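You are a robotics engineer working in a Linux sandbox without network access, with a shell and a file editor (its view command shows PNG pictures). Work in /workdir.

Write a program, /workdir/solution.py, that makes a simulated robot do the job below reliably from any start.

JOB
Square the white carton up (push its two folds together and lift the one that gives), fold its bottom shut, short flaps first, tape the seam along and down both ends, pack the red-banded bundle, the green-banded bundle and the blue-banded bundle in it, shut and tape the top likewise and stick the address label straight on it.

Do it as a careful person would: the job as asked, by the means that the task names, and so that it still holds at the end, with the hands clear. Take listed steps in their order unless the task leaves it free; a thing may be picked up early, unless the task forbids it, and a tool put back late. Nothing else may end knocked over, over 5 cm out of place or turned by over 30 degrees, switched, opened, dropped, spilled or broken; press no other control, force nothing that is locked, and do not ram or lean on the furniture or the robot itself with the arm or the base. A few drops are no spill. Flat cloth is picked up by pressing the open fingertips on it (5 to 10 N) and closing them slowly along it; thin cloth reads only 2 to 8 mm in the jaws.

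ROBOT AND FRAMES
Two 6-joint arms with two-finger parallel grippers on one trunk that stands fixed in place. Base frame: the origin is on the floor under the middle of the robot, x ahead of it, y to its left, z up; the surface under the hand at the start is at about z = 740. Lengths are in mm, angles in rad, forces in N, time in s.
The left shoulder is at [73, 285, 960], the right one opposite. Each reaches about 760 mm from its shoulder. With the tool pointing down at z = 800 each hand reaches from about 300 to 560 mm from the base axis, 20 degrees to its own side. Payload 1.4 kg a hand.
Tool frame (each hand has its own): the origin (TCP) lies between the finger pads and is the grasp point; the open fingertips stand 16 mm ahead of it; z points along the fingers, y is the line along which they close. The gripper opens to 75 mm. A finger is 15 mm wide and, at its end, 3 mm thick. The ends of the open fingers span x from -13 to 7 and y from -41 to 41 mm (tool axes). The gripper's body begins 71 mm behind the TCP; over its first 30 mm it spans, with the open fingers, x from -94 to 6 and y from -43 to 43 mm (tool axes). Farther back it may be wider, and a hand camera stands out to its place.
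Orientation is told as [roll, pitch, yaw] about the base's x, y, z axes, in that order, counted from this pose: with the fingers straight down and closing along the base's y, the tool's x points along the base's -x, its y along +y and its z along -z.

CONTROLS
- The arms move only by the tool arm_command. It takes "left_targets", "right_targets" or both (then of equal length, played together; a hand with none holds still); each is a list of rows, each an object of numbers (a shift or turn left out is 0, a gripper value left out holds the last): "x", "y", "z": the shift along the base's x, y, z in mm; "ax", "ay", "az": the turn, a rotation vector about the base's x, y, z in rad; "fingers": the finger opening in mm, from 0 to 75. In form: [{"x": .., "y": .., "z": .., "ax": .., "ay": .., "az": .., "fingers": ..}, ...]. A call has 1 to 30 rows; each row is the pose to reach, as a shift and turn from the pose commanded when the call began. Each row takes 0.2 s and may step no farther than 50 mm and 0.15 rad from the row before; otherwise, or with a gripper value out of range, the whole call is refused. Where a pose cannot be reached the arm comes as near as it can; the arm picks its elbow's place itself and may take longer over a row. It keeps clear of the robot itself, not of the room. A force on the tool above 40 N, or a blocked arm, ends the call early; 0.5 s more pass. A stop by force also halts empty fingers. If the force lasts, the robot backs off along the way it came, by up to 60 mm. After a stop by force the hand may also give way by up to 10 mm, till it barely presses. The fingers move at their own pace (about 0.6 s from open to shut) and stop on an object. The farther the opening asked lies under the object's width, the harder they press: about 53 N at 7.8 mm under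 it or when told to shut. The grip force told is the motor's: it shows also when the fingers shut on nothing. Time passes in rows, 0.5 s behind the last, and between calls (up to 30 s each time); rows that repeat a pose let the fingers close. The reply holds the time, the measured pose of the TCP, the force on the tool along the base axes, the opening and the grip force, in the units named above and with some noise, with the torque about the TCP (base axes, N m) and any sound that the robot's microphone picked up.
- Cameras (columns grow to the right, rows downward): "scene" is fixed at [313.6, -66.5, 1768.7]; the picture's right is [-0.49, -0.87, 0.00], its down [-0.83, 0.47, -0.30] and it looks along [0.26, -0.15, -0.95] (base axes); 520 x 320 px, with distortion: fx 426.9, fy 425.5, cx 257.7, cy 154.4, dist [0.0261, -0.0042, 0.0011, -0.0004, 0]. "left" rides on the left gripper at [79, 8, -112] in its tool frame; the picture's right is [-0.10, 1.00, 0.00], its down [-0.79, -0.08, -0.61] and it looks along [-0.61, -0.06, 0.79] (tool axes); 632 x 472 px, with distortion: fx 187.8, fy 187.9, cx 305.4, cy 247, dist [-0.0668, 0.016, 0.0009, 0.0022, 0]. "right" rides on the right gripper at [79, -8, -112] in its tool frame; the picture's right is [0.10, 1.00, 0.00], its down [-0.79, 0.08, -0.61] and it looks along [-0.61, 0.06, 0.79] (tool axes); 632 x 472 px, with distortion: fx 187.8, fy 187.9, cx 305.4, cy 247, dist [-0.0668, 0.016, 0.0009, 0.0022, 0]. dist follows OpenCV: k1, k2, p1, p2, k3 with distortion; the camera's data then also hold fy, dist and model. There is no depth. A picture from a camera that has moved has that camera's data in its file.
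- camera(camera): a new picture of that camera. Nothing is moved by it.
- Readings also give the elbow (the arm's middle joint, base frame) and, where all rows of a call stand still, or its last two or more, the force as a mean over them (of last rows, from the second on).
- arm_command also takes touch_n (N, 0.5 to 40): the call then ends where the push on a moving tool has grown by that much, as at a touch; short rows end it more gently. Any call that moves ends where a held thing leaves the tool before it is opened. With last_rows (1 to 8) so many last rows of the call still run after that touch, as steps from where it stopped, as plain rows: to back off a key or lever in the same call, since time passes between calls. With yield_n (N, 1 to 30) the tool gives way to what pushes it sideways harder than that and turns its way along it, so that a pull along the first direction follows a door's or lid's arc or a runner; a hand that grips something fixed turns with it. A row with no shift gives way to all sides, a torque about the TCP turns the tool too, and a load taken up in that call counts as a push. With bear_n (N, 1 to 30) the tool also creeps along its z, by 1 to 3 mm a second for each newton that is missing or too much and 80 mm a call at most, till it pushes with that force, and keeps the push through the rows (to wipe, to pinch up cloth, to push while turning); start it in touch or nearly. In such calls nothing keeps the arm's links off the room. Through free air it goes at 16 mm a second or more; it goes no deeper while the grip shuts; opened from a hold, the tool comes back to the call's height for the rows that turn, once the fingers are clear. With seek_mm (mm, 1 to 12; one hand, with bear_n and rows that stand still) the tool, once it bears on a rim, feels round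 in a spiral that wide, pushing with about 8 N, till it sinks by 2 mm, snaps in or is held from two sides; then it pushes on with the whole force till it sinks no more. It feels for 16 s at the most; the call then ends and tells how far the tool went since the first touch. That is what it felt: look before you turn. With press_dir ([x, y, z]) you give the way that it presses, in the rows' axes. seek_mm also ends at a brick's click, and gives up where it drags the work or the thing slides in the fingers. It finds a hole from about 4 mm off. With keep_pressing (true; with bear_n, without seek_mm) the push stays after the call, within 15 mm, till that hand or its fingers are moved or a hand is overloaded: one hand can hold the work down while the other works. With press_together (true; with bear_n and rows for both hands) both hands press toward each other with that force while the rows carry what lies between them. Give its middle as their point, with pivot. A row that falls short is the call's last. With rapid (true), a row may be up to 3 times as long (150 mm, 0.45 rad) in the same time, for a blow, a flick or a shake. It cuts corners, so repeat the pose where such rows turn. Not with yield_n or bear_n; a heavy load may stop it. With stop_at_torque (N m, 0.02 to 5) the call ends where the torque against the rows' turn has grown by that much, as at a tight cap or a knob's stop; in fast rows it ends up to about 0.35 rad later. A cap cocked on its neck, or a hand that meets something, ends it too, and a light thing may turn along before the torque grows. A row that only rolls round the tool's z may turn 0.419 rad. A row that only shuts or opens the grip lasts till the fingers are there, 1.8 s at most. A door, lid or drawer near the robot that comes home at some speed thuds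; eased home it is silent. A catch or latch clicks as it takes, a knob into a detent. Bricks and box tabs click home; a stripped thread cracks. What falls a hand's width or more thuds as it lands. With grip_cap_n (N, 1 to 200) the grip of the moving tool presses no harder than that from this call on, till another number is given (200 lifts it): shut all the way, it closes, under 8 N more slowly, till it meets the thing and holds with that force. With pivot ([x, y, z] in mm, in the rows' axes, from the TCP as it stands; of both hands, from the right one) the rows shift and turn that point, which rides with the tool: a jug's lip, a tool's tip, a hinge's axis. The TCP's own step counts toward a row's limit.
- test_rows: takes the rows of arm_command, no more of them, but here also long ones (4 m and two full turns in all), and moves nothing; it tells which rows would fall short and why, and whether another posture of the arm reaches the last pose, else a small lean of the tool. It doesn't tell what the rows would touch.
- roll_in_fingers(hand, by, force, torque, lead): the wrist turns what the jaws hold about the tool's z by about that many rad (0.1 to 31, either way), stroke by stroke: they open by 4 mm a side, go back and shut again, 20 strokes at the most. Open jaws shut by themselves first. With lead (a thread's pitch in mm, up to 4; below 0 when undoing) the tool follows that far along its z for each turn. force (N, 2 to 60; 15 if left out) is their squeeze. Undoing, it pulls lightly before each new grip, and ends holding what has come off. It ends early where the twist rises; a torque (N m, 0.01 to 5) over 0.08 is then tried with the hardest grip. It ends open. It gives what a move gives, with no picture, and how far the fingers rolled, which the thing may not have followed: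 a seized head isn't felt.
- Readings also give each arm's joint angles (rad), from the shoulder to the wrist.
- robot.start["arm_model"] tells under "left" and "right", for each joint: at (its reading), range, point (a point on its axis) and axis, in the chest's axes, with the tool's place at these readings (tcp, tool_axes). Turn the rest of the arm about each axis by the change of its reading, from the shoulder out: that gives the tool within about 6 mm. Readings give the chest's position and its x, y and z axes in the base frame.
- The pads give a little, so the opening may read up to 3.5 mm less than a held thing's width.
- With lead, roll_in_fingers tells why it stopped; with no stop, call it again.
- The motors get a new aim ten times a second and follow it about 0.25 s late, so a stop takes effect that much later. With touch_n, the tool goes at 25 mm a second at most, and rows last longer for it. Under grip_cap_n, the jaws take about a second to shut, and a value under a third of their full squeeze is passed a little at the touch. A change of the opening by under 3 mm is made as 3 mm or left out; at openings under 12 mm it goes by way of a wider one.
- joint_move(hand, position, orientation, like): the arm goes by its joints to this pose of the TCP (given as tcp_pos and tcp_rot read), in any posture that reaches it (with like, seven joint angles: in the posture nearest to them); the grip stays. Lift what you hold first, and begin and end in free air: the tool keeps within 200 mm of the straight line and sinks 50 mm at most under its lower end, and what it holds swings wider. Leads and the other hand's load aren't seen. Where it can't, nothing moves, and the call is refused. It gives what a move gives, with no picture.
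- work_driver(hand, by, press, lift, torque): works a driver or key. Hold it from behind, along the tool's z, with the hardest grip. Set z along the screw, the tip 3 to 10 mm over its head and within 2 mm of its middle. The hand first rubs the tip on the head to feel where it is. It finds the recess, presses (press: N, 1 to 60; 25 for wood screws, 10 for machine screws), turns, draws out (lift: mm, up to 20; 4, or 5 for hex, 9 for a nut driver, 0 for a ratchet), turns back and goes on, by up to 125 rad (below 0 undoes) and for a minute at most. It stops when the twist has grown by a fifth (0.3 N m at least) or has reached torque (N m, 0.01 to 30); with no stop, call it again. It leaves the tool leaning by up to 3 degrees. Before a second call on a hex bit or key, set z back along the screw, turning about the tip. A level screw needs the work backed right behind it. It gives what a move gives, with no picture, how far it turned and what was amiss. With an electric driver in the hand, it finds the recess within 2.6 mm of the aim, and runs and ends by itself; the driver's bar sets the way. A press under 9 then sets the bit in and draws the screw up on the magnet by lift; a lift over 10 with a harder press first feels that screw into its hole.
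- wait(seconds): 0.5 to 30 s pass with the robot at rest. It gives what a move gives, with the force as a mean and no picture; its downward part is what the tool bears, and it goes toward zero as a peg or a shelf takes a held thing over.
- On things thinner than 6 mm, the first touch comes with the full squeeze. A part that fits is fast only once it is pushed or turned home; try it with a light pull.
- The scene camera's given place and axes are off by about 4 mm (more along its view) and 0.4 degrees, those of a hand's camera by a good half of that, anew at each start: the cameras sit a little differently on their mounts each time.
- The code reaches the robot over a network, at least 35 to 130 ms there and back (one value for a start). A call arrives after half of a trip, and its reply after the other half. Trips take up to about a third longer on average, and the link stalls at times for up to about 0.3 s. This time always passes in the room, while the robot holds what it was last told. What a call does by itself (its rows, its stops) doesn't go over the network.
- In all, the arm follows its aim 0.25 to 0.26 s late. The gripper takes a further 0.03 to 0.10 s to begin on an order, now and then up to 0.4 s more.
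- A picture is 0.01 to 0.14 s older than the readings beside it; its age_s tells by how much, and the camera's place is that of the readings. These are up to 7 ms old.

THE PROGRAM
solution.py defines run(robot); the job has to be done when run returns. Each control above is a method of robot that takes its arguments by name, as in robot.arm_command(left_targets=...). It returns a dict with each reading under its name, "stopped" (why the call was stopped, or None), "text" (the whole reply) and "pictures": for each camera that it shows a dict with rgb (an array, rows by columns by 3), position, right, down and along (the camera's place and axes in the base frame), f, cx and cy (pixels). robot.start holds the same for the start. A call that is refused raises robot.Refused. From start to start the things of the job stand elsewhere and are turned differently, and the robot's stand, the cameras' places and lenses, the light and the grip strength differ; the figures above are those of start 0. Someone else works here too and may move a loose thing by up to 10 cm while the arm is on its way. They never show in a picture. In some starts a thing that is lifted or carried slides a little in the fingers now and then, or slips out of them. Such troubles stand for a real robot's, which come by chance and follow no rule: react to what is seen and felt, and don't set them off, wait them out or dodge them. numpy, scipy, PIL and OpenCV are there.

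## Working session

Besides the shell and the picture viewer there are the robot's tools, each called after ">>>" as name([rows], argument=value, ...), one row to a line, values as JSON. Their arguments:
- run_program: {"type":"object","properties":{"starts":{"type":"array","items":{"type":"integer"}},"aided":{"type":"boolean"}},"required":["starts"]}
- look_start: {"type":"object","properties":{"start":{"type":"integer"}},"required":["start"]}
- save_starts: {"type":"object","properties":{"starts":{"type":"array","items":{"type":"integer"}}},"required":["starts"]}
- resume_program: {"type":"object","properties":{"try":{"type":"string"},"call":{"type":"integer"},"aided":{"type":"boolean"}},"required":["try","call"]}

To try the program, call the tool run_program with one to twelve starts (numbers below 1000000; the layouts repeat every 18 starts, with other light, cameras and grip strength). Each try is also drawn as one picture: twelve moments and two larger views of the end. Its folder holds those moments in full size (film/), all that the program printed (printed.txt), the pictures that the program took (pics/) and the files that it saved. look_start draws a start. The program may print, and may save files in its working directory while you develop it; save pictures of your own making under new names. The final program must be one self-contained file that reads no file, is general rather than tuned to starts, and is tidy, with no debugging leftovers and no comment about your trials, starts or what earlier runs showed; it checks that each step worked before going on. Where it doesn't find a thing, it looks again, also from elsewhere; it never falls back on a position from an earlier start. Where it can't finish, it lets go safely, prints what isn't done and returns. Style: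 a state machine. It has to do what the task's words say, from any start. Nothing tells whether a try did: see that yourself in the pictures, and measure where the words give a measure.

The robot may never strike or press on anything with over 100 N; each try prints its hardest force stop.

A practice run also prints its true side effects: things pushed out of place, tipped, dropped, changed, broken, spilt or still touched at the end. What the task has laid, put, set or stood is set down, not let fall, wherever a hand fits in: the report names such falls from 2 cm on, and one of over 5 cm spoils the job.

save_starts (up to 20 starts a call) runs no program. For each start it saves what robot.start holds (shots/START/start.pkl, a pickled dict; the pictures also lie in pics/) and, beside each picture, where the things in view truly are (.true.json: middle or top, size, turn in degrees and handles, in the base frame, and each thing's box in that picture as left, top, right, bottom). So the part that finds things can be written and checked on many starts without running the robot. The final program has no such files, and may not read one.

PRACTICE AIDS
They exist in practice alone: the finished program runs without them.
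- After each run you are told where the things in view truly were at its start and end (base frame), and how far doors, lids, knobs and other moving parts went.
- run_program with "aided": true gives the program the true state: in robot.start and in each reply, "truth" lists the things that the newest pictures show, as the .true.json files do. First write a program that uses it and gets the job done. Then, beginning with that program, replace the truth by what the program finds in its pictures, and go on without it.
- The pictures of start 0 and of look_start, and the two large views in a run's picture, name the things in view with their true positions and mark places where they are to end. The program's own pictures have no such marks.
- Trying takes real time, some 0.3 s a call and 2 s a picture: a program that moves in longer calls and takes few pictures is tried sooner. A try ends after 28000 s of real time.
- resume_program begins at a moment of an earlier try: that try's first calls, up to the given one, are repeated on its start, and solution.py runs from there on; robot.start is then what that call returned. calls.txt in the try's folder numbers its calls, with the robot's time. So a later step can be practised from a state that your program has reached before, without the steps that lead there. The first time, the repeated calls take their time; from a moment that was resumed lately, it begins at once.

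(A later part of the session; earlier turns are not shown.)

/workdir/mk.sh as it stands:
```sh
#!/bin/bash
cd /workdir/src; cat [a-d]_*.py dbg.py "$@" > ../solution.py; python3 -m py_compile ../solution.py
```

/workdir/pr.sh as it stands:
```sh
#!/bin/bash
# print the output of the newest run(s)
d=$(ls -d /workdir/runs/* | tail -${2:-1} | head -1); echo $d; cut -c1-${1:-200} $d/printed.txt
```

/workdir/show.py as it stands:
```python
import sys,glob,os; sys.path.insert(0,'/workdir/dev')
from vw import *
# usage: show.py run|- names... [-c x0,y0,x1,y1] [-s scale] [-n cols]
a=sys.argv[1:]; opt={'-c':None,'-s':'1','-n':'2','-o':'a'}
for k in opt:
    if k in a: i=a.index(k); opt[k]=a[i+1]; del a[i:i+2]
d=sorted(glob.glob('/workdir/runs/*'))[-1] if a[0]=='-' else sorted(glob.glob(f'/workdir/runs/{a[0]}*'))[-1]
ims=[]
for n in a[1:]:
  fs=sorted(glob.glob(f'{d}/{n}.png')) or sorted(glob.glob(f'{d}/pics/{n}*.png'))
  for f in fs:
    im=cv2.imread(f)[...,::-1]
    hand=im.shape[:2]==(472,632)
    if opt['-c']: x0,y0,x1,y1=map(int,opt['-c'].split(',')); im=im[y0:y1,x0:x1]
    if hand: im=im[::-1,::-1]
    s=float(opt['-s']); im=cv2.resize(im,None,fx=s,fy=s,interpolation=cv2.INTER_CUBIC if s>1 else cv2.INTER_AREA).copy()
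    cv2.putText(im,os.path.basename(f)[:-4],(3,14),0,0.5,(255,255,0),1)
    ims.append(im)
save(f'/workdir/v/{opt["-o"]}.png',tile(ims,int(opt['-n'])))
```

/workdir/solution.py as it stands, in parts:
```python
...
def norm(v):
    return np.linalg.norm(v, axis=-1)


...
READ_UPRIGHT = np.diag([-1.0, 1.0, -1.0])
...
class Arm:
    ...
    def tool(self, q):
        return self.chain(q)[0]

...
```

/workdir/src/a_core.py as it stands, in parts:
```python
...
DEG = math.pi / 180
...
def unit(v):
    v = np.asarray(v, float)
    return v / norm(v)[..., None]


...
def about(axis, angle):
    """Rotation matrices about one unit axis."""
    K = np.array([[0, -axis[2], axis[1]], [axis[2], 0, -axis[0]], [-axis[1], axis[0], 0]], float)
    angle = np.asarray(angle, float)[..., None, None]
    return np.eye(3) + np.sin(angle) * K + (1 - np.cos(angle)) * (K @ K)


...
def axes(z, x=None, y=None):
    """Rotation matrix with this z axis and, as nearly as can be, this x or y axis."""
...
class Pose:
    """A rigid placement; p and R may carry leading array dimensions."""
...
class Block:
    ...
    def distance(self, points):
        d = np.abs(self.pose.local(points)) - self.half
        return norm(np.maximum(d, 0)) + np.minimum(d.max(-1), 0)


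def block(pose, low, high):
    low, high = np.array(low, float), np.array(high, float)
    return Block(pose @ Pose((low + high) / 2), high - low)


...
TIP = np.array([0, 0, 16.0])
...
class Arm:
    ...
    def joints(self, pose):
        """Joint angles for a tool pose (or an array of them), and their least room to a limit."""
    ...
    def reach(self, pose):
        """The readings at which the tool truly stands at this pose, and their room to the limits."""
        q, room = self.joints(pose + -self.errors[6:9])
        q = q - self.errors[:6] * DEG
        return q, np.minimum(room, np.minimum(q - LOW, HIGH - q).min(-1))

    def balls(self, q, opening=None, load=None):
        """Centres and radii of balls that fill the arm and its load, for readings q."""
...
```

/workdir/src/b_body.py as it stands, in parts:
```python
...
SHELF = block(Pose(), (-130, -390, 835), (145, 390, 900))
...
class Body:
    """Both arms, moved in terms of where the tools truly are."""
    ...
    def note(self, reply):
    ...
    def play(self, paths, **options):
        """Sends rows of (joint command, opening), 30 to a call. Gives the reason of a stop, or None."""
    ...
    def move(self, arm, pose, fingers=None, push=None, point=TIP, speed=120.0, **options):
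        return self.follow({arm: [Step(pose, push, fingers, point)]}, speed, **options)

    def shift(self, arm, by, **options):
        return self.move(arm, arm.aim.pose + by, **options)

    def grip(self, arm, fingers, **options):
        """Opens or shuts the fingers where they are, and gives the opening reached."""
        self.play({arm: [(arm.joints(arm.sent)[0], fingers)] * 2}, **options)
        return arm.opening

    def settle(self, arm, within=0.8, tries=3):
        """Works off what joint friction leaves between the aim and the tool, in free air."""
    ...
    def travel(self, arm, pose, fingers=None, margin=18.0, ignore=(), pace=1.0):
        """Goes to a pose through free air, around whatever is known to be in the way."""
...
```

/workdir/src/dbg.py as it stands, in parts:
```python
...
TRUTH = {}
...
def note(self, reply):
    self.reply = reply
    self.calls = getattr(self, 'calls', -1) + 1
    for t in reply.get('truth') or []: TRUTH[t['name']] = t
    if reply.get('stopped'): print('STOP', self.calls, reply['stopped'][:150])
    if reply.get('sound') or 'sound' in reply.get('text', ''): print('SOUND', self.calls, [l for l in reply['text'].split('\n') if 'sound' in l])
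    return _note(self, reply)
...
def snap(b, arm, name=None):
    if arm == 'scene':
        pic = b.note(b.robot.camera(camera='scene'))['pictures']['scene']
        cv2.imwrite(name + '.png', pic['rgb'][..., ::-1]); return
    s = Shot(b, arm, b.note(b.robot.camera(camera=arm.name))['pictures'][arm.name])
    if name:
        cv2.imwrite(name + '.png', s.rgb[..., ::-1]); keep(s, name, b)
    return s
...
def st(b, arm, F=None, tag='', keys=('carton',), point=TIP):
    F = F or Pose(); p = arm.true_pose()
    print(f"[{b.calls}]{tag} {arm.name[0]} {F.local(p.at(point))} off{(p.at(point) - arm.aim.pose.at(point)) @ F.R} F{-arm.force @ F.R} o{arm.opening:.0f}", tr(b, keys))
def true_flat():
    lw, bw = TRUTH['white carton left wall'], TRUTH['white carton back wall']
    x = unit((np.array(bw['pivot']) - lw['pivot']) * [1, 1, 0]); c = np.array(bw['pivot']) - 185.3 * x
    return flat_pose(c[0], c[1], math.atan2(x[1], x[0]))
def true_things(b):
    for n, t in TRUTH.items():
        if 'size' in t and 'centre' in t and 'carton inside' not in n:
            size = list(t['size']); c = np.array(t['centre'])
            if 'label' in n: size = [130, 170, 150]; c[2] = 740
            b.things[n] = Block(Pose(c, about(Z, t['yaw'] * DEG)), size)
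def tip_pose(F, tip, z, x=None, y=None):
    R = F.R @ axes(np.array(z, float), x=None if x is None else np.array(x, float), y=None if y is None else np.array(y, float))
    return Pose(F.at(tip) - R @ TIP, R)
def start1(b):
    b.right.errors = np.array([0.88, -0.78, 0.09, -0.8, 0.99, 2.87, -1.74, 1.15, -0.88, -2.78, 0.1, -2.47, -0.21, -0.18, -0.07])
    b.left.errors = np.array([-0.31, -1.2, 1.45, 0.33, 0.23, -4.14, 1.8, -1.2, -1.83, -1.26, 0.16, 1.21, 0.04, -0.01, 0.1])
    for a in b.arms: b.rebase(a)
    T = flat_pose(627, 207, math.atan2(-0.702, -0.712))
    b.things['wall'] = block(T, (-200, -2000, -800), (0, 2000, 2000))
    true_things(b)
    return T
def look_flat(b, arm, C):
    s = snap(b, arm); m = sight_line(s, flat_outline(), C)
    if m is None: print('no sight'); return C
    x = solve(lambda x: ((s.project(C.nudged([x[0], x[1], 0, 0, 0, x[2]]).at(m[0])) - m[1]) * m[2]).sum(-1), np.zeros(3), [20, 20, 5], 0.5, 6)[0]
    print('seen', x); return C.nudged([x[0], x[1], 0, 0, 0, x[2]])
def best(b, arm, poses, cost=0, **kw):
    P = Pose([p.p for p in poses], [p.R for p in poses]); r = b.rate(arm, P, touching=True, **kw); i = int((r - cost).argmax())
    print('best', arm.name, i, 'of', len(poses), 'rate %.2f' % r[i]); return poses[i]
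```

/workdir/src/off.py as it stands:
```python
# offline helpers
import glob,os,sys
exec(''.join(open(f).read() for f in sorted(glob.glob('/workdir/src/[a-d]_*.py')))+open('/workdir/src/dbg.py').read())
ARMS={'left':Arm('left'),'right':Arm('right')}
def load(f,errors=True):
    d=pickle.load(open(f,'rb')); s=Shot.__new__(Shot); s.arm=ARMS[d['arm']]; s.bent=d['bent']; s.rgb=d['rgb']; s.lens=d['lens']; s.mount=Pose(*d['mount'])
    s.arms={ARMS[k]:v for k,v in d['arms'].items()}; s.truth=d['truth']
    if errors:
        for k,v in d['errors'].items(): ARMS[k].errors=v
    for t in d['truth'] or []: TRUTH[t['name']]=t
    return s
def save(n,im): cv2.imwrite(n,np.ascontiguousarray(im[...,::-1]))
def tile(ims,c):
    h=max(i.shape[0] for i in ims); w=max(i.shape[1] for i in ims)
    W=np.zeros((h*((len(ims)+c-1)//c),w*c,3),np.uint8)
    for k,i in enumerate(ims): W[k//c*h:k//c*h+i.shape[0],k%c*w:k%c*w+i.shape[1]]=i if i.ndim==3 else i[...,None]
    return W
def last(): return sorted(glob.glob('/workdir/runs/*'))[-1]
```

View /workdir/v/a.png

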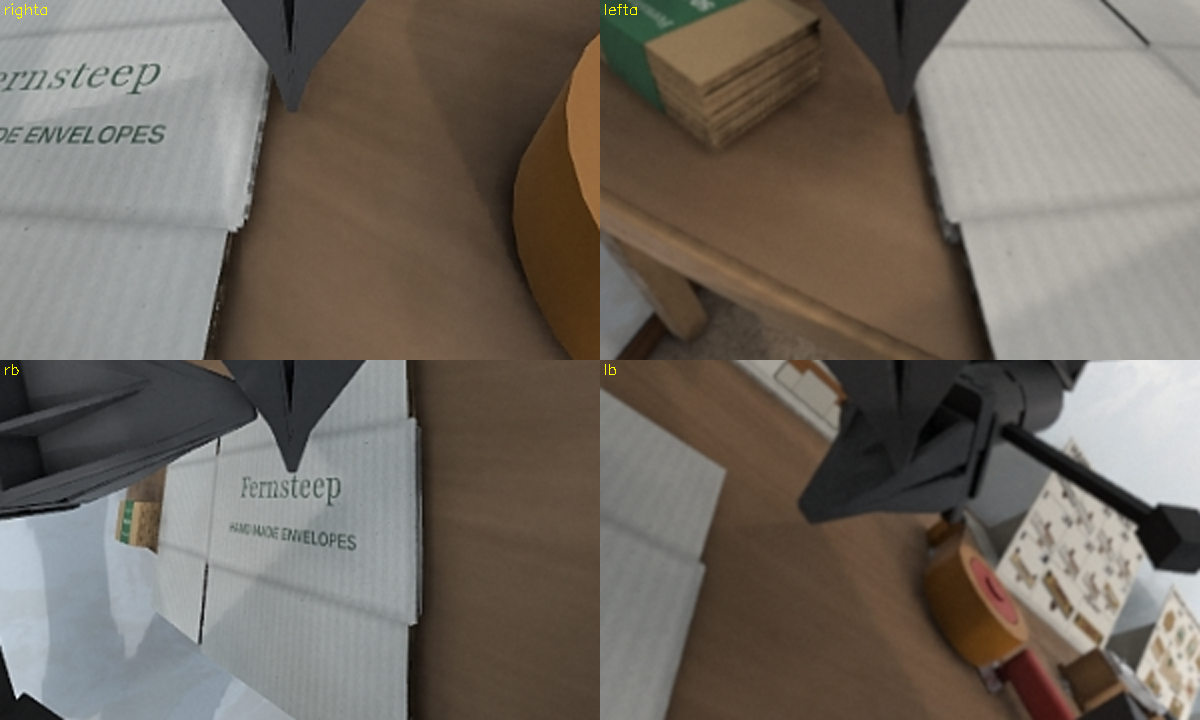

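```bash
cd /workdir; cat > src/e9.py <<'E'
def run(robot):
    b = Body(robot); T = start1(b); L, R = b.left, b.right
    b.move(L, L.aim.pose + 60 * Z); snap(b, L); 
    C = true_flat(); true_things(b)
    b.things['carton'] = block(C, (-185, -127, 0), (185, 127, 12))
    ks = np.arange(-0.3, 0.31, 0.1); t = math.tan(8 * DEG)
    cands = [tip_pose(C, (-48, -120, -0.4), (k, 1, -t), y=sg * Z) for sg in (1, -1) for k in ks]
    P = Pose([p.p for p in cands], [p.R for p in cands]); print(L.reach(P)[1].round(2) * 10)
    PL = cands[3] if L.reach(cands[3])[1] > L.reach(cands[10])[1] else cands[10]
    print(L.reach(PL)[0] / DEG, PL.R[:, 0] @ C.R)
    x, y = C.R[:, 0], C.R[:, 1]
    b.travel(L, PL + -25 * y + 110 * Z, 20)
    b.move(L, PL + -30 * y + 30 * Z); b.settle(L); C2 = look_flat(b, L, C); snap(b, L, 'l0')
    b.move(L, PL + -20 * y, fingers=9); b.settle(L, 0.5); st(b, L, C); snap(b, L, 'l1')
    b.move(L, PL + -9 * y, speed=20); b.settle(L, 0.5); st(b, L, C); snap(b, L, 'l2')
    b.move(L, PL + 4 * y, speed=15); st(b, L, C); snap(b, L, 'l3')
    b.grip(L, 0); st(b, L, C); print(L.opening, L.squeeze); snap(b, L, 'l4')
    C = true_flat(); x = C.R[:, 0]
    t = math.tan(35 * DEG)
    PR = best(b, R, [tip_pose(C, (188, -20, 2.5), (-t, 0, -1), y=sg * X) for sg in (1, -1)], opening=0, ignore=('carton',))
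    b.travel(R, PR + 10 * x + 50 * Z, 0); b.move(R, PR + 6 * x); b.settle(R)
    b.move(R, PR, push=-4 * x, speed=20); st(b, R, C)
    for th in (4, 8, 15, 25, 40, 60, 75, 90):
        a = th * DEG; d = x * math.cos(a) + Z * math.sin(a); n = Z * math.cos(a) - x * math.sin(a)
        b.move(R, PR + 153 * (d - x) + -min(th, 40) / 4 * Z, push=-4 * d * max(0, 1 - th / 60) + 1.5 * n, speed=40); st(b, R, C, th)
        if th in (15, 60, 90): snap(b, L, f'l{th}'); snap(b, R, f'r{th}')
    for k in range(3):
        b.shift(R, 25 * x, speed=40); st(b, R, C, 'back')
    b.note(robot.wait(seconds=10)); st(b, R, C, 'wait')
E
./mk.sh e9.py
```

```text
(no output)
```

>>> resume_program(try="013_start1", call=30, aided=true)

```text
start 1: the program crashed; ended at 46 s after 0 calls; force stops 0; side effects: none; picture: runs/014_start1/film.png
truly, at the start (base frame, mm): red-banded bundle middle [689.0, 39.0, 757.0], turned 144.0 degrees; white carton inside top [359.0, -190.0, 818.0], turned -107.0 degrees; green-banded bundle middle [497.0, -15.0, 757.0], turned 33.0 degrees; blue-banded bundle middle [592.0, -75.0, 757.0], turned -135.0 degrees; address label middle [763.0, -82.0, 815.0], turned -155.0 degrees; white carton left bottom flap middle [331.0, -145.0, 748.0], turned to 0.0 degrees (shut 90.0, open 0.0); white carton front bottom flap middle [317.0, -177.0, 742.0], turned to 0.0 degrees (shut 90.0, open 0.0); white carton left wall middle [412.0, -169.0, 748.0], turned to 2.0 degrees (shut 90.0, open 0.0); white carton back bottom flap middle [274.0, -321.0, 751.0], turned to 0.0 degrees (shut 90.0, open 0.0); white carton back wall middle [359.0, -346.0, 751.0], turned to 178.0 degrees (shut 90.0, open 0.0); white carton left top flap middle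 [494.0, -193.0, 748.0], turned to 0.0 degrees (shut 90.0, open 0.0); white carton front top flap middle [487.0, -228.0, 742.0], turned to 0.0 degrees (shut 90.0, open 0.0); white carton back top flap middle [444.0, -372.0, 751.0], turned to 0.0 degrees (shut 90.0, open 0.0); red tape gun middle [199.0, -571.0, 769.0], turned -15.0 degrees; carton leaflet middle [647.0, -493.0, 873.0], turned -129.0 degrees
truly, at the end (base frame, mm): red-banded bundle middle [700.0, 50.0, 757.0], turned 142.0 degrees; white carton inside top [433.0, -35.0, 818.0], turned -129.0 degrees; green-banded bundle middle [547.0, 78.0, 757.0], turned 51.0 degrees; blue-banded bundle middle [645.0, -4.0, 757.0], turned -128.0 degrees; address label middle [763.0, -82.0, 815.0], turned -155.0 degrees; white carton left wall middle [490.0, -35.0, 748.0], turned to 2.0 degrees (shut 90.0, open 0.0); white carton back wall middle [375.0, -180.0, 751.0], turned to 178.0 degrees (shut 90.0, open 0.0); white carton front bottom flap middle [399.0, -7.0, 742.0], turned to 0.0 degrees (shut 90.0, open 0.0); white carton front top flap middle [538.0, -118.0, 742.0], turned to 0.0 degrees (shut 90.0, open 0.0); white carton left bottom flap middle [424.0, 18.0, 748.0], turned to 0.1 degrees (shut 90.0, open 0.0); white carton left top flap middle [557.0, -88.0, 748.0], turned to 0.1 degrees (shut 90.0, open 0.0); white carton back bottom flap middle [306.0, -124.0, 751.0], turned to 0.2 degrees (shut 90.0, open 0.0); white carton back top flap middle [445.0, -235.0, 751.0], turned to 0.2 degrees (shut 90.0, open 0.0); white carton right wall middle [353.0, -207.0, 744.0], turned to 2.0 degrees (shut 90.0, open 0.0); red tape gun middle [199.0, -571.0, 769.0], turned -15.0 degrees; white carton right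 bottom flap middle [287.0, -154.0, 744.0], turned to -0.1 degrees (shut 90.0, open 0.0)
truly, parts that move: white carton left bottom flap turns from 90 (shut) to 0 (open) degrees: 0 at the start, 0 to 0.1 on the way, 0.1 at the end; white carton front bottom flap turns from 90 (shut) to 0 (open) degrees: 0 at the start, 0 to 0.1 on the way, 0 at the end; white carton left wall turns from 90 (shut) to 0 (open) degrees: 2 at the start, 2 to 2.1 on the way, 2 at the end; white carton back bottom flap turns from 90 (shut) to 0 (open) degrees: 0 at the start, 0 to 0.2 on the way, 0.2 at the end; white carton back wall turns from 90 (shut) to 0 (open) degrees: 178 at the start, 177.9 to 178 on the way, 178 at the end; white carton left top flap turns from 90 (shut) to 0 (open) degrees: 0 at the start, 0 to 0.1 on the way, 0.1 at the end; white carton front top flap turns from 90 (shut) to 0 (open) degrees: 0 at the start, 0 to 0 on the way, 0 at the end; white carton back top flap turns from 90 (shut) to 0 (open) degrees: 0 at the start, 0 to 0.2 on the way, 0.2 at the end
Traceback (most recent call last):
  File "solution.py", line 715, in run
    b.move(L, L.aim.pose + 60 * Z); snap(b, L);
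    ~~~~~~^^^^^^^^^^^^^^^^^^^^^^^^
  File "solution.py", line 358, in move
    return self.follow({arm: [Step(pose, push, fingers, point)]}, speed, **options)
           ~~~~~~~~~~~^^^^^^^^^^^^^^^^^^^^^^^^^^^^^^^^^^^^^^^^^^^^^^^^^^^^^^^^^^^^^
  File "solution.py", line 343, in follow
    (start, q0), q1 = before[arm], self.command(arm, step)
                                   ~~~~~~~~~~~~^^^^^^^^^^^
  File "solution.py", line 307, in command
    raise Failed(f'the {arm.name} arm cannot reach {np.round(step.pose.p)}')
<run_path>.Failed: the left arm cannot reach [437. -94. 898.]
```

```bash
cd /workdir; python3 - <<'E'
s=open('src/dbg.py').read()
s=s.replace("    for t in reply.get('truth') or []: TRUTH","""    with open('log.pkl', 'ab') as f: pickle.dump({k: v for k, v in reply.items() if k not in ('pictures', 'arm_model')}, f)
    for t in reply.get('truth') or []: TRUTH""",1)
open('src/dbg.py','w').write(s)
E
cat > dry.py <<'E'
"""dry.py RUN CALL | shots/N : runs solution.py on an ideal kinematic robot, to catch slips in the code"""
import sys,glob,pickle,os,runpy,numpy as np
from scipy.spatial.transform import Rotation as Rot
def log(d):
    out=[]; f=open(d+'/log.pkl','rb')
    while True:
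        try: out.append(pickle.load(f))
        except EOFError: return out
U=np.diag([-1.,1,-1])
class Mock:
    class Refused(Exception): pass
    def __init__(s,start):
        s.start=start; s.r=dict(start); s.r['stopped']=None; s.r['text']=''; s.pics=pickle.load(open('/workdir/shots/1/start.pkl','rb'))
        s.P={h:(np.array(start[h+'_tcp_pos'],float),Rot.from_euler('xyz',start[h+'_tcp_rot']).as_matrix()@U) for h in('left','right')}
    def arm_command(s,left_targets=None,right_targets=None,**kw):
        for h,T in(('left',left_targets),('right',right_targets)):
            if not T: continue
            assert len(T)<=30; p0,R0=s.P[h]; pl,Rl=p0,R0
            for t in T:
                p=p0+[t.get(k,0) for k in 'xyz']; R=Rot.from_rotvec([t.get(k,0) for k in('ax','ay','az')]).as_matrix()@R0
                assert np.linalg.norm(p-pl)<=50 and Rot.from_matrix(R@Rl.T).magnitude()<=.15,('step',np.linalg.norm(p-pl),Rot.from_matrix(R@Rl.T).magnitude()); pl,Rl=p,R
                if 'fingers' in t: s.r[h+'_opening']=t['fingers']
            s.P[h]=(p,R); s.r[h+'_tcp_pos']=list(p); s.r[h+'_tcp_rot']=list(Rot.from_matrix(R@U).as_euler('xyz'))
        return dict(s.r)
    def wait(s,seconds): return dict(s.r)
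    def test_rows(s,**k): return dict(text='')
    def camera(s,camera):
        pic=dict(s.pics['pictures'][camera])
        if camera!='scene':
            p0=np.array(s.pics[camera+'_tcp_pos']); R0=Rot.from_euler('xyz',s.pics[camera+'_tcp_rot']).as_matrix()@U; p,R=s.P[camera]
            pic['position']=p+R@R0.T@(pic['position']-p0)
            for k in('right','down','along'): pic[k]=R@R0.T@pic[k]
        return {**s.r,'pictures':{camera:pic}}
if __name__=='__main__':
    a=sys.argv[1]
    if a.startswith('shots'):
        import json
        st=pickle.load(open(a+'/start.pkl','rb')); st['truth']=[t for f in glob.glob(a+'/pics/*.true.json') for t in json.load(open(f))['things']]
    else:
        d=sorted(glob.glob(f'/workdir/runs/{a}*'))[-1]; L=log(d); n=int(sys.argv[2]); st={}; T={}
        for l in L[:n+1]:
            st.update(l); T.update({t['name']:t for t in l.get('truth') or []})
        st['truth']=list(T.values())
    os.makedirs('/tmp/dry',exist_ok=True); os.chdir('/tmp/dry'); os.system('rm -f /tmp/dry/*')
    runpy.run_path('/workdir/solution.py')['run'](Mock(st))
E
python3 - <<'E'
import pickle,ast,glob,json,os
# seed a log for run 013's end from its last saved picture
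d=pickle.load(open('/workdir/runs/013_start1/rc.pkl','rb'))
exec(open('/workdir/src/off.py').read())
r={'truth':d['truth']+[t for t in json.load(open('/workdir/shots/1/pics/000_scene.true.json'))['things'] if 'leaflet' in t['name']]}
for h,(q,o,_) in d['arms'].items():
    P=ARMS[h].tool(q); r.update({h+'_tcp_pos':list(P.p),h+'_tcp_rot':list(Rotation.from_matrix(P.R@READ_UPRIGHT).as_euler('xyz')),h+'_contact_force':[0,0,0],h+'_opening':o,h+'_grasp_force':0})
pickle.dump(r,open('/workdir/runs/013_start1/log.pkl','wb'))
E
sed -i 's/    b.move(L, L.aim.pose + 60 \* Z); snap(b, L); /    b.travel(L, L.tool([0.5, 0.2, 1.6, 0.9, 1.57, 0])); snap(b, L)/' src/e9.py; ./mk.sh e9.py; python3 dry.py 013 0 | cut -c1-100 | head -30
```

```text
[-2.7 -3.5 -4.2 -4.9 -5.4 -5.8 -6.  -5.6 -5.9 -6.  -5.9 -5.7 -5.3 -4.8]
[  61.1   79.4  134.7 -116.1  111.8  -82.6] [-1. -0. -0.]Traceback (most recent call last):
  File "/workdir/dry.py", line 45, in <module>
    runpy.run_path('/workdir/solution.py')['run'](Mock(st))
    ~~~~~~~~~~~~~~~~~~~~~~~~~~~~~~~~~~~~~~~~~~~~~^^^^^^^^^^
  File "/workdir/solution.py", line 725, in run
    b.travel(L, PL + -25 * y + 110 * Z, 20)
    ~~~~~~~~^^^^^^^^^^^^^^^^^^^^^^^^^^^^^^^
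  File "/workdir/solution.py", line 460, in travel
    raise Failed(f'the {arm.name} arm cannot reach {np.round(pose.p)}')
<run_path>.Failed: the left arm cannot reach [327.  17. 852.]
```

```bash
cd /workdir; cat > an/t4.py <<'E'
exec(open('/workdir/src/off.py').read())
b=Body.__new__(Body); b.left,b.right=ARMS['left'],ARMS['right']; b.things={'shelf':SHELF}; L=b.left
u=unit([1,1,0]); w=unit([1,-1,0])
print('least tilt below level (deg) for left tip at z=745, jaws vertical, heading w +-20deg; rows w, cols u')
us=range(0,451,50); print('    ',list(us))
for ww in range(150,551,50):
    row=[]
    for uu in us:
        P=[];D=[]
        for d in range(0,91,5):
            for h in(-20,-10,0,10,20):
                for sg in(1,-1):
                    f=about(Z,h*DEG)@w; R=axes(f*math.cos(d*DEG)-Z*math.sin(d*DEG),x=sg*np.cross(f,Z)); P.append(Pose(u*uu+w*ww+Z*745-R@TIP,R)); D.append(d)
        q,room=L.reach(Pose([p.p for p in P],[p.R for p in P])); c,r=L.balls(q,10)
        ok=(room>0.05)&((SHELF.distance(c[:,3:])-r[3:]).min(-1)>10); D=np.array(D)[ok]
        row.append(f'{D.min():2d}-{D.max():2d}' if len(D) else '  -  ')
    print(ww,' '.join(row))
E
python3 an/t4.py
```

```text
least tilt below level (deg) for left tip at z=745, jaws vertical, heading w +-20deg; rows w, cols u
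     [0, 50, 100, 150, 200, 250, 300, 350, 400, 450]
150   -     -     -     -   80-90 60-90 25-90 15-90 10-90  5-90
200   -     -     -   80-90 60-90 25-90 20-90 15-90 10-90  5-90
250   -     -   80-90 55-90 25-90 20-90 20-90 15-90 10-90  5-90
300   -   80-90 20-90 20-90 20-90 15-90 15-90 10-90  5-90  5-90
350   -   15-85 15-90 15-90 15-90 10-90 10-90  5-90  0-90  0-85
400 15-70  5-75  5-75  5-80  5-80  5-80  0-80  0-80  0-75  0-75
450  0-55  0-60  0-65  0-65  0-70  0-70  0-70  0-65  0-65  0-60
500  0-40  0-50  0-50  0-55  0-55  0-55  0-55  0-55  0-50  0-50
550   -    5-30  0-35  0-40  0-40  0-40  0-40  0-40  0-35  5-30
```

```bash
cd /workdir; cat > src/e9.py <<'E'
def run(robot):
    b = Body(robot); T = start1(b); L, R = b.left, b.right
    b.travel(L, L.tool([0.5, 0.2, 1.6, 0.9, 1.57, 0])); snap(b, L)
    C = true_flat(); true_things(b)
    b.things['carton'] = block(C, (-185, -127, 0), (185, 127, 12))
    t = math.tan(30 * DEG); x, y = C.R[:, 0], C.R[:, 1]
    cands = []
    for sg in (1, -1):
        P = tip_pose(C, (-60, -123.5, 6.3), (0, 1, -t), y=sg * Z); cands.append(P + P.R[:, 1] * sg * 37.5)
    print([L.reach(c)[1] for c in cands]); sg = 1 if L.reach(cands[0])[1] > L.reach(cands[1])[1] else -1; PL = cands[(1 - sg) // 2]
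    low = np.array([0, -sg * 37.5, 16])
    b.travel(L, PL + -25 * y + 50 * Z, 75); b.settle(L); C2 = look_flat(b, L, C); snap(b, L, 'l0')
    b.move(L, PL + -12 * y); b.settle(L, 0.5); st(b, L, C, point=low); snap(b, L, 'l1')
    b.move(L, PL + 7 * y, speed=15); st(b, L, C, point=low); snap(b, L, 'l2')
    b.move(L, PL + 7 * y + -Z, push=-10 * Z + 1.0 * y, point=low, speed=20); st(b, L, C, point=low); snap(b, L, 'l3')
    C = true_flat(); x = C.R[:, 0]
    t = math.tan(35 * DEG)
    PR = best(b, R, [tip_pose(C, (188, -30, 2.5), (-t, 0, -1), y=sg * X) for sg in (1, -1)], opening=0, ignore=('carton',))
    b.travel(R, PR + 10 * x + 50 * Z, 0); b.move(R, PR + 6 * x); b.settle(R)
    b.move(R, PR, push=-4 * x, speed=20); st(b, R, C)
    for th in (4, 8, 15, 25, 40, 60, 75, 90):
        a = th * DEG; d = x * math.cos(a) + Z * math.sin(a); n = Z * math.cos(a) - x * math.sin(a)
        b.move(R, PR + 153 * (d - x) + -min(th, 40) / 4 * Z, push=-4 * d * max(0, 1 - th / 60) + 1.5 * n, speed=40); st(b, R, C, th)
        if th in (15, 60, 90): snap(b, L, f'l{th}'); snap(b, R, f'r{th}')
    for k in range(3):
        b.shift(R, 25 * x, speed=40); st(b, R, C, 'back')
    b.note(robot.wait(seconds=10)); st(b, R, C, 'wait'); print(' ' * 2500)
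E
./mk.sh e9.py; python3 dry.py 013 0 | cut -c1-100 | head -8
```

```text
[np.float64(0.4148058590948569), np.float64(0.33985712480082153)]
no sight
[6] l [ -60.  -135.5    6.3] off[-0. -0. -0.] F[0. 0. 0.] o75 BW=178@[307,-266,749] Bb=0 Bt=0 Fb=0 F
[8] l [ -60.  -116.5    6.3] off[-0. -0. -0.] F[0. 0. 0.] o75 BW=178@[307,-266,749] Bb=0 Bt=0 Fb=0 F
[10] l [ -67.  -172.1  -52.7] off[ -7.  -55.6 -58. ] F[0. 0. 0.] o75 BW=178@[307,-266,749] Bb=0 Bt=0
best right 1 of 2 rate -0.22
[14] r [175.7 -24.8  11.1] off[-12.3   5.2   8.6] F[0. 0. 0.] o0 BW=178@[307,-266,749] Bb=0 Bt=0 Fb=
[15]4 r [173.5 -25.   23. ] off[-14.1   5.   10.8] F[0. 0. 0.] o0 BW=178@[307,-266,749] Bb=0 Bt=0 Fb
```

```bash
cd /workdir; sed -i 's/    t = math.tan(35 \* DEG)/    t = math.tan(30 * DEG)/; s/(-t, 0, -1), y=sg \* X) for sg in (1, -1)\]/(-t, l, -1), y=sg * X) for sg in (1, -1) for l in (0, -.15, -.3)]/' src/e9.py; ./mk.sh e9.py; python3 dry.py 013 0 | grep best
```

```text
best right 5 of 6 rate 1.00
```

>>> resume_program(try="013_start1", call=30, aided=true)

```text
start 1: the program ran to its end; ended at 100 s after 40 calls; force stops 0; side effects: order carton left bottom is still touched; picture: runs/015_start1/film.png
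truly, at the start (base frame, mm): red-banded bundle middle [689.0, 39.0, 757.0], turned 144.0 degrees; white carton inside top [359.0, -190.0, 818.0], turned -107.0 degrees; green-banded bundle middle [497.0, -15.0, 757.0], turned 33.0 degrees; blue-banded bundle middle [592.0, -75.0, 757.0], turned -135.0 degrees; address label middle [763.0, -82.0, 815.0], turned -155.0 degrees; white carton left bottom flap middle [331.0, -145.0, 748.0], turned to 0.0 degrees (shut 90.0, open 0.0); white carton front bottom flap middle [317.0, -177.0, 742.0], turned to 0.0 degrees (shut 90.0, open 0.0); white carton left wall middle [412.0, -169.0, 748.0], turned to 2.0 degrees (shut 90.0, open 0.0); white carton back bottom flap middle [274.0, -321.0, 751.0], turned to 0.0 degrees (shut 90.0, open 0.0); white carton back wall middle [359.0, -346.0, 751.0], turned to 178.0 degrees (shut 90.0, open 0.0); white carton left top flap middle [494.0, -193.0, 748.0], turned to 0.0 degrees (shut 90.0, open 0.0); white carton front top flap middle [487.0, -228.0, 742.0], turned to 0.0 degrees (shut 90.0, open 0.0); white carton back top flap middle [444.0, -372.0, 751.0], turned to 0.0 degrees (shut 90.0, open 0.0); red tape gun middle [199.0, -571.0, 769.0], turned -15.0 degrees; carton leaflet middle [647.0, -493.0, 873.0], turned -129.0 degrees
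truly, at the end (base frame, mm): red-banded bundle middle [700.0, 50.0, 757.0], turned 141.0 degrees; white carton inside top [447.0, -39.0, 819.0], turned -131.0 degrees; green-banded bundle middle [550.0, 82.0, 757.0], turned 51.0 degrees; blue-banded bundle middle [645.0, -4.0, 757.0], turned -129.0 degrees; address label middle [763.0, -82.0, 815.0], turned -155.0 degrees; white carton front bottom flap middle [413.0, -10.0, 742.0], turned to -0.0 degrees (shut 90.0, open 0.0); white carton left bottom flap middle [439.0, 14.0, 748.0], turned to 0.4 degrees (shut 90.0, open 0.0); white carton back bottom flap middle [315.0, -124.0, 751.0], turned to 0.2 degrees (shut 90.0, open 0.0); white carton back wall middle [382.0, -182.0, 751.0], turned to 178.0 degrees (shut 90.0, open 0.0); white carton right bottom flap middle [295.0, -153.0, 744.0], turned to -0.1 degrees (shut 90.0, open 0.0); white carton left wall middle [503.0, -42.0, 748.0], turned to 2.0 degrees (shut 90.0, open 0.0); white carton back top flap middle [449.0, -240.0, 751.0], turned to 0.2 degrees (shut 90.0, open 0.0); white carton front top flap middle [548.0, -127.0, 742.0], turned to 0.0 degrees (shut 90.0, open 0.0); white carton left top flap middle [568.0, -98.0, 748.0], turned to 0.1 degrees (shut 90.0, open 0.0); red tape gun middle [199.0, -571.0, 769.0], turned -15.0 degrees; carton leaflet middle [647.0, -493.0, 873.0], turned -129.0 degrees
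truly, parts that move: white carton left bottom flap turns from 90 (shut) to 0 (open) degrees: 0 at the start, 0 to 0.4 on the way, 0.4 at the end; white carton front bottom flap turns from 90 (shut) to 0 (open) degrees: 0 at the start, 0 to 0 on the way, -0 at the end; white carton left wall turns from 90 (shut) to 0 (open) degrees: 2 at the start, 2 to 2 on the way, 2 at the end; white carton back bottom flap turns from 90 (shut) to 0 (open) degrees: 0 at the start, 0 to 0.2 on the way, 0.2 at the end; white carton back wall turns from 90 (shut) to 0 (open) degrees: 178 at the start, 178 to 178 on the way, 178 at the end; white carton left top flap turns from 90 (shut) to 0 (open) degrees: 0 at the start, 0 to 0.1 on the way, 0.1 at the end; white carton front top flap turns from 90 (shut) to 0 (open) degrees: 0 at the start, 0 to 0 on the way, 0 at the end; white carton back top flap turns from 90 (shut) to 0 (open) degrees: 0 at the start, 0 to 0.2 on the way, 0.2 at the end
```

```bash
cd /workdir; ./pr.sh 200 | sed 's/ Bt=.*LW/ LW/; s/C:\[[^]]*\]//' | head -32;  python3 show.py - l1 l2 l3 l15 l60 l90 -c 106,60,506,330 -s 1.2 -n 3
```

```text
/workdir/runs/015_start1
[np.float64(0.4148058590948569), np.float64(0.33985712480082153)]
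seen [-2.6 -7.4  0.8]
[12] l [ -60.9 -137.7    3.8] off[-0.9 -2.2 -2.5] F[ 1.2 -0.4  3.9] o75 BW=178@[307,-266,749] Bb=0  yaw -129.0 tilt 0 Fb=0 Ft=0 LW=2@[444,-94,749] Lb=0 Lt=0 RW=2@[400,-148,743] Rb=-0
[14] l [ -60.  -121.3    3.9] off[-0.  -4.8 -2.4] F[ 0.7  1.4 -1.5] o75 BW=178@[304,-267,749] Bb=0  yaw -132.0 tilt 0 Fb=0 Ft=0 LW=2@[451,-103,749] Lb=0 RW=2@[404,-155,743] Rb=-0 Rt=0
[16] l [ -67.6 -162.5  -41.9] off[ -7.6 -46.  -47.2] F[-0.7  0.1  1.4] o75 BW=178@[304,-267,749] Bb=0 LW=2@[451,-103,749] Lb=0 RW=2@[404,-155,743] Rb=-0 
best right 5 of 6 rate 1.00
[22] r [179.1 -28.8   7.5] off[-8.9  1.2  5. ] F[-0.9  0.1  0.7] o0 BW=178@[309,-265,749] Bb=0 LW=2@[454,-99,749] Lb=0 Lt=0 RW=2@[408,-152,744] Rb=-0 Rt=0
[23]4 r [176.  -29.2  18.6] off[-11.6   0.8   6.5] F[-0.8  1.3  1.8] o0 BW=178@[310,-265,749] Bb=0 LW=2@[454,-99,749] Lb=0 Lt=0 RW=2@[408,-152,744] Rb=-0 Rt=0
[24]8 r [174.4 -27.3  27.6] off[-12.1   2.7   5.8] F[-1.2 -0.4  0.8] o0 BW=178@[310,-265,749] Bb=0 LW=2@[454,-99,749] Lb=0 Lt=0 RW=2@[408,-152,744] Rb=-0 Rt=0
[25]15 r [171.5 -29.2  44.4] off[-11.3   0.8   6. ] F[-1.  -0.5  1.1] o0 BW=178@[310,-265,749] Bb=0 LW=2@[454,-99,749] Lb=0 Lt=0 RW=2@[408,-152,743] Rb=-0 Rt=0
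[28]25 r [163.3 -28.1  65.8] off[-10.4   1.9   4.9] F[ 0.4 -3.4  2.2] o0 BW=178@[310,-265,749] Bb=0 LW=2@[454,-99,749] Lb=0 Lt=0 RW=2@[408,-152,743] Rb=-0
[29]40 r [144.4 -30.6  93.7] off[-7.8 -0.6  2.9] F[-1.1  1.8  1.1] o0 BW=178@[310,-265,749] Bb=0 LW=2@[454,-99,749] Lb=0 Lt=0 RW=2@[408,-152,743] Rb=-0
[30]60 r [105.6 -34.2 127.4] off[-5.9 -4.2  2.4] F[-0.7 -0.6  2.4] o0 BW=178@[310,-265,749] Bb=0 LW=2@[454,-99,749] Lb=0 Lt=0 RW=2@[408,-152,743] Rb=-0
[33]75 r [ 68.8 -31.9 144.2] off[-5.8 -1.9  3.9] F[-0.5  0.9  1.1] o0 BW=178@[310,-265,749] Bb=0 LW=2@[454,-99,749] Lb=0 Lt=0 Rb=-0
[34]90 r [ 30.1 -33.7 148.3] off[-4.9 -3.7  2.8] F[-2.7  3.3 -0.2] o0 BW=178@[310,-265,749] Bb=0 LW=2@[454,-99,749] Lb=0 Lt=0 Rb=-0
[37]back r [ 58.3 -35.  143.4] off[-1.7 -5.  -2.1] F[ 3.3 -2.3  0.4] o0 BW=178@[310,-265,749] Bb=0 LW=2@[454,-99,749] Lb=0 Lt=0 Rb=-0
[38]back r [ 83.9 -33.6 142.3] off[-1.1 -3.6 -3.2] F[ 1.2 -2.2 -0.2] o0 BW=178@[310,-265,749] Bb=0 LW=2@[454,-99,749] Lb=0 Lt=0 Rb=-0
[39]back r [109.5 -32.1 143. ] off[-0.5 -2.1 -2.5] F[ 2.2 -3.1 -0.5] o0 BW=178@[310,-265,749] Bb=0 LW=2@[454,-99,749] Lb=0 Lt=0 Rb=-0
[40]wait r [109.8 -32.3 142.8] off[-0.2 -2.3 -2.7] F[ 0.8 -0.4  0.1] o0 BW=178@[310,-265,749] Bb=0 LW=2@[454,-99,749] Lb=0 Lt=0 Rb=-0
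                                                                                                                                                                                                        
```

View /workdir/v/a.png

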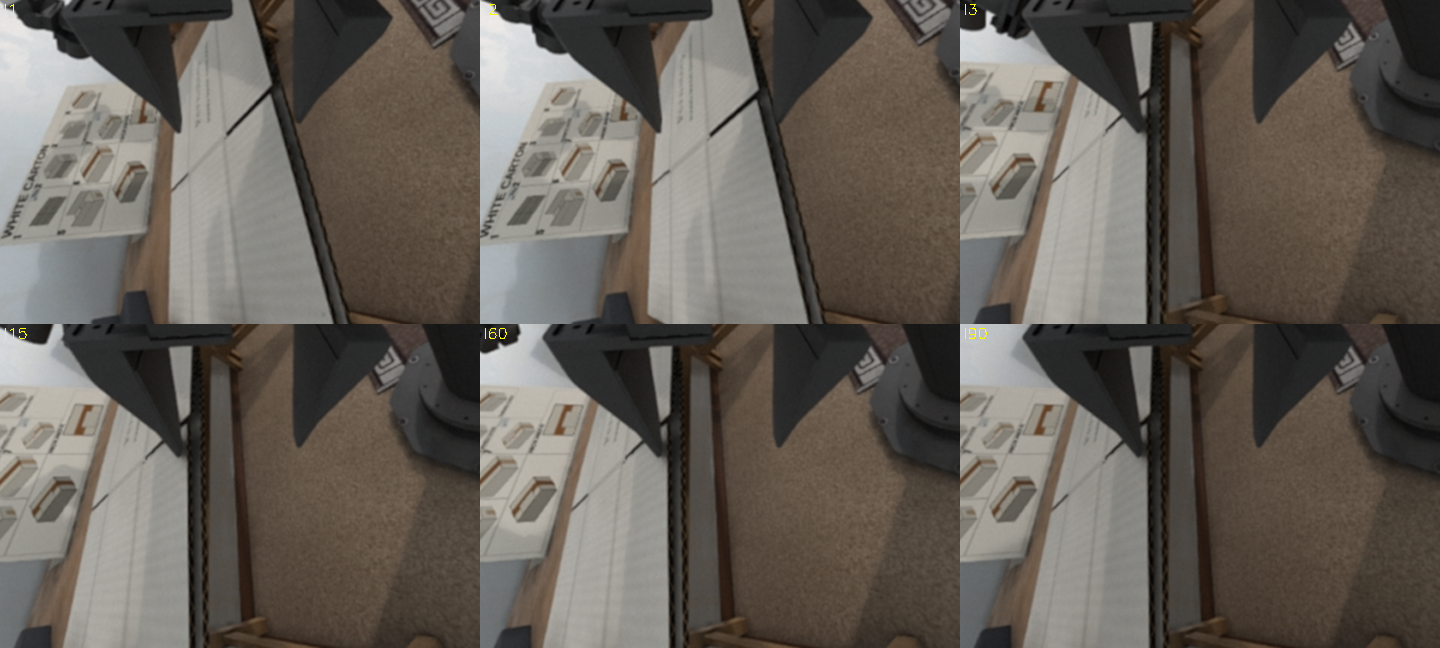

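```bash
cd /workdir; cat > src/e10.py <<'E'
def run(robot):
    b = Body(robot); T = start1(b); L, R = b.left, b.right
    b.travel(L, L.tool([0.5, 0.7, 1.5, 0.2, 1.57, 0])); b.travel(R, R.tool([-0.2, 0.3, 1.6, 0.9, 1.57, 0]))
    q0 = {a: a.joints(a.sent)[0] for a in b.arms}; out = []
    for d in list(np.arange(0, 2.6, 0.25)) + list(np.arange(2.25, -1.1, -0.25)) + [4, 0, -4, 0]:
        n = 6 if abs(d) == 4 else 1
        b.play({a: [(q0[a] + d * DEG * np.array([1, 1, -1, 1, 1, 1]), None)] for a in b.arms})
        out.append(np.r_[d, (L.q - q0[L]) / DEG, (R.q - q0[R]) / DEG])
    for k in range(2):
        b.note(robot.wait(seconds=2)); out.append(np.r_[d, (L.q - q0[L]) / DEG, (R.q - q0[R]) / DEG])
    np.savetxt('o.txt', out, fmt='%5.2f')
E
./mk.sh e10.py; python3 dry.py shots/1
```

```text
(no output)
```

>>> run_program(starts=[1])

```text
start 1: the program ran to its end; ended at 33 s after 33 calls; force stops 0; side effects: none; picture: runs/016_start1/film.png
truly, at the start (base frame, mm): red-banded bundle middle [689.0, 39.0, 757.0], turned 144.0 degrees; white carton inside top [359.0, -190.0, 818.0], turned -107.0 degrees; green-banded bundle middle [497.0, -15.0, 757.0], turned 33.0 degrees; blue-banded bundle middle [592.0, -75.0, 757.0], turned -135.0 degrees; address label middle [763.0, -82.0, 815.0], turned -155.0 degrees; white carton left bottom flap middle [331.0, -145.0, 748.0], turned to 0.0 degrees (shut 90.0, open 0.0); white carton front bottom flap middle [317.0, -177.0, 742.0], turned to 0.0 degrees (shut 90.0, open 0.0); white carton left wall middle [412.0, -169.0, 748.0], turned to 2.0 degrees (shut 90.0, open 0.0); white carton back bottom flap middle [274.0, -321.0, 751.0], turned to 0.0 degrees (shut 90.0, open 0.0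); white carton back wall middle [359.0, -346.0, 751.0], turned to 178.0 degrees (shut 90.0, open 0.0); white carton left top flap middle [494.0, -193.0, 748.0], turned to 0.0 degrees (shut 90.0, open 0.0); white carton front top flap middle [487.0, -228.0, 742.0], turned to 0.0 degrees (shut 90.0, open 0.0); white carton back top flap middle [444.0, -372.0, 751.0], turned to 0.0 degrees (shut 90.0, open 0.0); red tape gun middle [199.0, -571.0, 769.0], turned -15.0 degrees; carton leaflet middle [647.0, -493.0, 873.0], turned -129.0 degrees
truly, at the end (base frame, mm): red-banded bundle middle [689.0, 39.0, 757.0], turned 144.0 degrees; white carton inside top [359.0, -190.0, 818.0], turned -107.0 degrees; green-banded bundle middle [497.0, -15.0, 757.0], turned 33.0 degrees; blue-banded bundle middle [592.0, -75.0, 757.0], turned -135.0 degrees; address label middle [763.0, -82.0, 815.0], turned -155.0 degrees; white carton back top flap middle [444.0, -372.0, 751.0], turned to 0.0 degrees (shut 90.0, open 0.0); white carton back wall middle [359.0, -346.0, 751.0], turned to 178.0 degrees (shut 90.0, open 0.0); white carton left top flap middle [494.0, -193.0, 748.0], turned to 0.0 degrees (shut 90.0, open 0.0); carton leaflet middle [647.0, -493.0, 873.0], turned -129.0 degrees; white carton back bottom flap middle [274.0, -321.0, 751.0], turned to 0.0 degrees (shut 90.0, open 0.0); white carton front top flap middle [487.0, -228.0, 742.0], turned to 0.0 degrees (shut 90.0, open 0.0); white carton left wall middle [412.0, -169.0, 748.0], turned to 2.0 degrees (shut 90.0, open 0.0); label feeder middle [774.0, -106.0, 777.0], turned -155.0 degrees; white carton left bottom flap middle [331.0, -145.0, 748.0], turned to 0.0 degrees (shut 90.0, open 0.0); white carton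 front bottom flap middle [317.0, -177.0, 742.0], turned to 0.0 degrees (shut 90.0, open 0.0); red tape gun middle [199.0, -571.0, 769.0], turned -15.0 degrees
truly, parts that move: white carton left bottom flap turns from 90 (shut) to 0 (open) degrees: 0 at the start, 0 to 0 on the way, 0 at the end; white carton front bottom flap turns from 90 (shut) to 0 (open) degrees: 0 at the start, 0 to 0 on the way, 0 at the end; white carton left wall turns from 90 (shut) to 0 (open) degrees: 2 at the start, 2 to 2 on the way, 2 at the end; white carton back bottom flap turns from 90 (shut) to 0 (open) degrees: 0 at the start, 0 to 0 on the way, 0 at the end; white carton back wall turns from 90 (shut) to 0 (open) degrees: 178 at the start, 178 to 178 on the way, 178 at the end; white carton left top flap turns from 90 (shut) to 0 (open) degrees: 0 at the start, 0 to 0 on the way, 0 at the end; white carton front top flap turns from 90 (shut) to 0 (open) degrees: 0 at the start, 0 to 0 on the way, 0 at the end; white carton back top flap turns from 90 (shut) to 0 (open) degrees: 0 at the start, 0 to 0 on the way, 0 at the end
```

```bash
cd /workdir; cat $(ls -d runs/* | tail -1)/o.txt
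```

```text
 0.00  0.29 -0.76  0.16  0.73  0.27  0.31  0.11 -0.05  0.37 -0.25  0.30  0.19
 0.25  0.37 -0.57  0.22  0.25  0.29  0.35  0.24 -0.04  0.40 -0.29  0.31  0.20
 0.50  0.48 -0.12 -0.44  0.97  0.29  0.43  0.38  0.39 -0.32  0.32  0.48  0.33
 0.75  0.65  0.10 -0.54  0.96  0.44  0.60  0.70  0.42 -0.23  0.21  0.57  0.58
 1.00  1.02  0.50 -0.53  0.74  1.05  0.97  0.98  0.60 -0.45  0.52  0.82  0.62
 1.25  1.12  1.10 -1.42  1.62  1.07  1.04  1.15  0.75 -0.50  0.53  1.12  1.17
 1.50  1.34  1.04 -1.30  1.49  1.08  1.16  1.21  1.07 -0.85  0.74  1.17  1.12
 1.75  1.54  1.56 -2.06  2.29  1.40  1.74  1.55  1.30 -1.12  1.00  1.44  1.38
 2.00  1.77  1.66 -2.03  2.17  1.52  1.86  1.90  1.65 -1.66  1.53  1.91  1.76
 2.25  2.03  1.94 -2.25  2.35  1.68  1.91  2.14  1.64 -1.68  1.68  1.95  1.89
 2.50  2.37  1.89 -2.18  2.37  2.34  2.37  2.49  2.27 -2.26  2.26  2.38  2.32
 2.25  2.26  1.91 -2.29  2.52  2.25  2.29  2.37  2.22 -2.17  2.16  2.53  2.43
 2.00  2.10  1.88 -2.17  2.24  2.20  2.33  2.09  2.17 -1.87  1.74  2.19  2.27
 1.75  1.86  1.90 -2.15  2.20  1.81  1.77  1.78  2.14 -1.90  1.79  1.89  1.64
 1.50  1.58  1.83 -1.80  1.90  1.60  1.73  1.51  1.95 -1.81  1.72  1.61  1.50
 1.25  1.39  1.76 -1.75  1.90  1.40  1.64  1.39  2.01 -1.82  1.73  1.69  1.38
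 1.00  1.03  1.51 -1.16  1.35  1.07  1.05  1.04  1.31 -1.20  1.36  1.26  1.33
 0.75  0.90  1.51 -1.29  1.48  0.99  0.96  0.83  1.22 -1.17  1.18  1.15  0.86
 0.50  0.73  1.17 -0.88  0.82  0.99  1.04  0.48  0.82 -0.66  0.58  0.62  0.70
 0.25  0.51  0.93 -0.77  0.68  0.68  0.48  0.42  0.93 -0.77  0.70  0.63  0.69
 0.00  0.06  0.59 -0.53  0.51 -0.09  0.06  0.28  0.28 -0.16  0.29  0.35  0.29
-0.25 -0.07  0.23 -0.03  0.11 -0.05 -0.06 -0.14  0.21 -0.12  0.23 -0.14 -0.32
-0.50 -0.08  0.20 -0.03 -0.02 -0.02 -0.16 -0.55 -0.59  0.93 -0.52 -0.43 -0.54
-0.75 -0.60 -0.24  0.73 -0.89 -0.80 -0.56 -0.52 -0.57  0.87 -0.48 -0.36 -0.51
-1.00 -0.82 -0.53  0.83 -0.81 -0.95 -0.72 -1.03 -0.70  0.97 -0.92 -1.08 -1.14
 4.00  3.99  3.27 -3.56  3.69  3.85  3.80  3.65  3.15 -2.46  2.87  3.61  3.39
 0.00 -0.13  0.76 -0.34  0.47  0.01 -0.14  0.01 -0.29  0.90 -0.66  0.23 -0.17
-4.00 -4.14 -4.31  4.98 -4.35 -3.93 -3.87 -3.91 -4.43  4.96 -4.47 -3.49 -3.96
 0.00 -0.07 -1.14  1.51 -0.78 -0.24  0.06 -0.02 -0.97  1.43 -0.84 -0.07 -0.30
 0.00 -0.13 -1.17  1.32 -0.55 -0.26 -0.07 -0.08 -0.96  1.38 -0.78 -0.20 -0.36
 0.00 -0.12 -1.16  1.30 -0.54 -0.25 -0.06 -0.08 -0.94  1.35 -0.78 -0.20 -0.36
```

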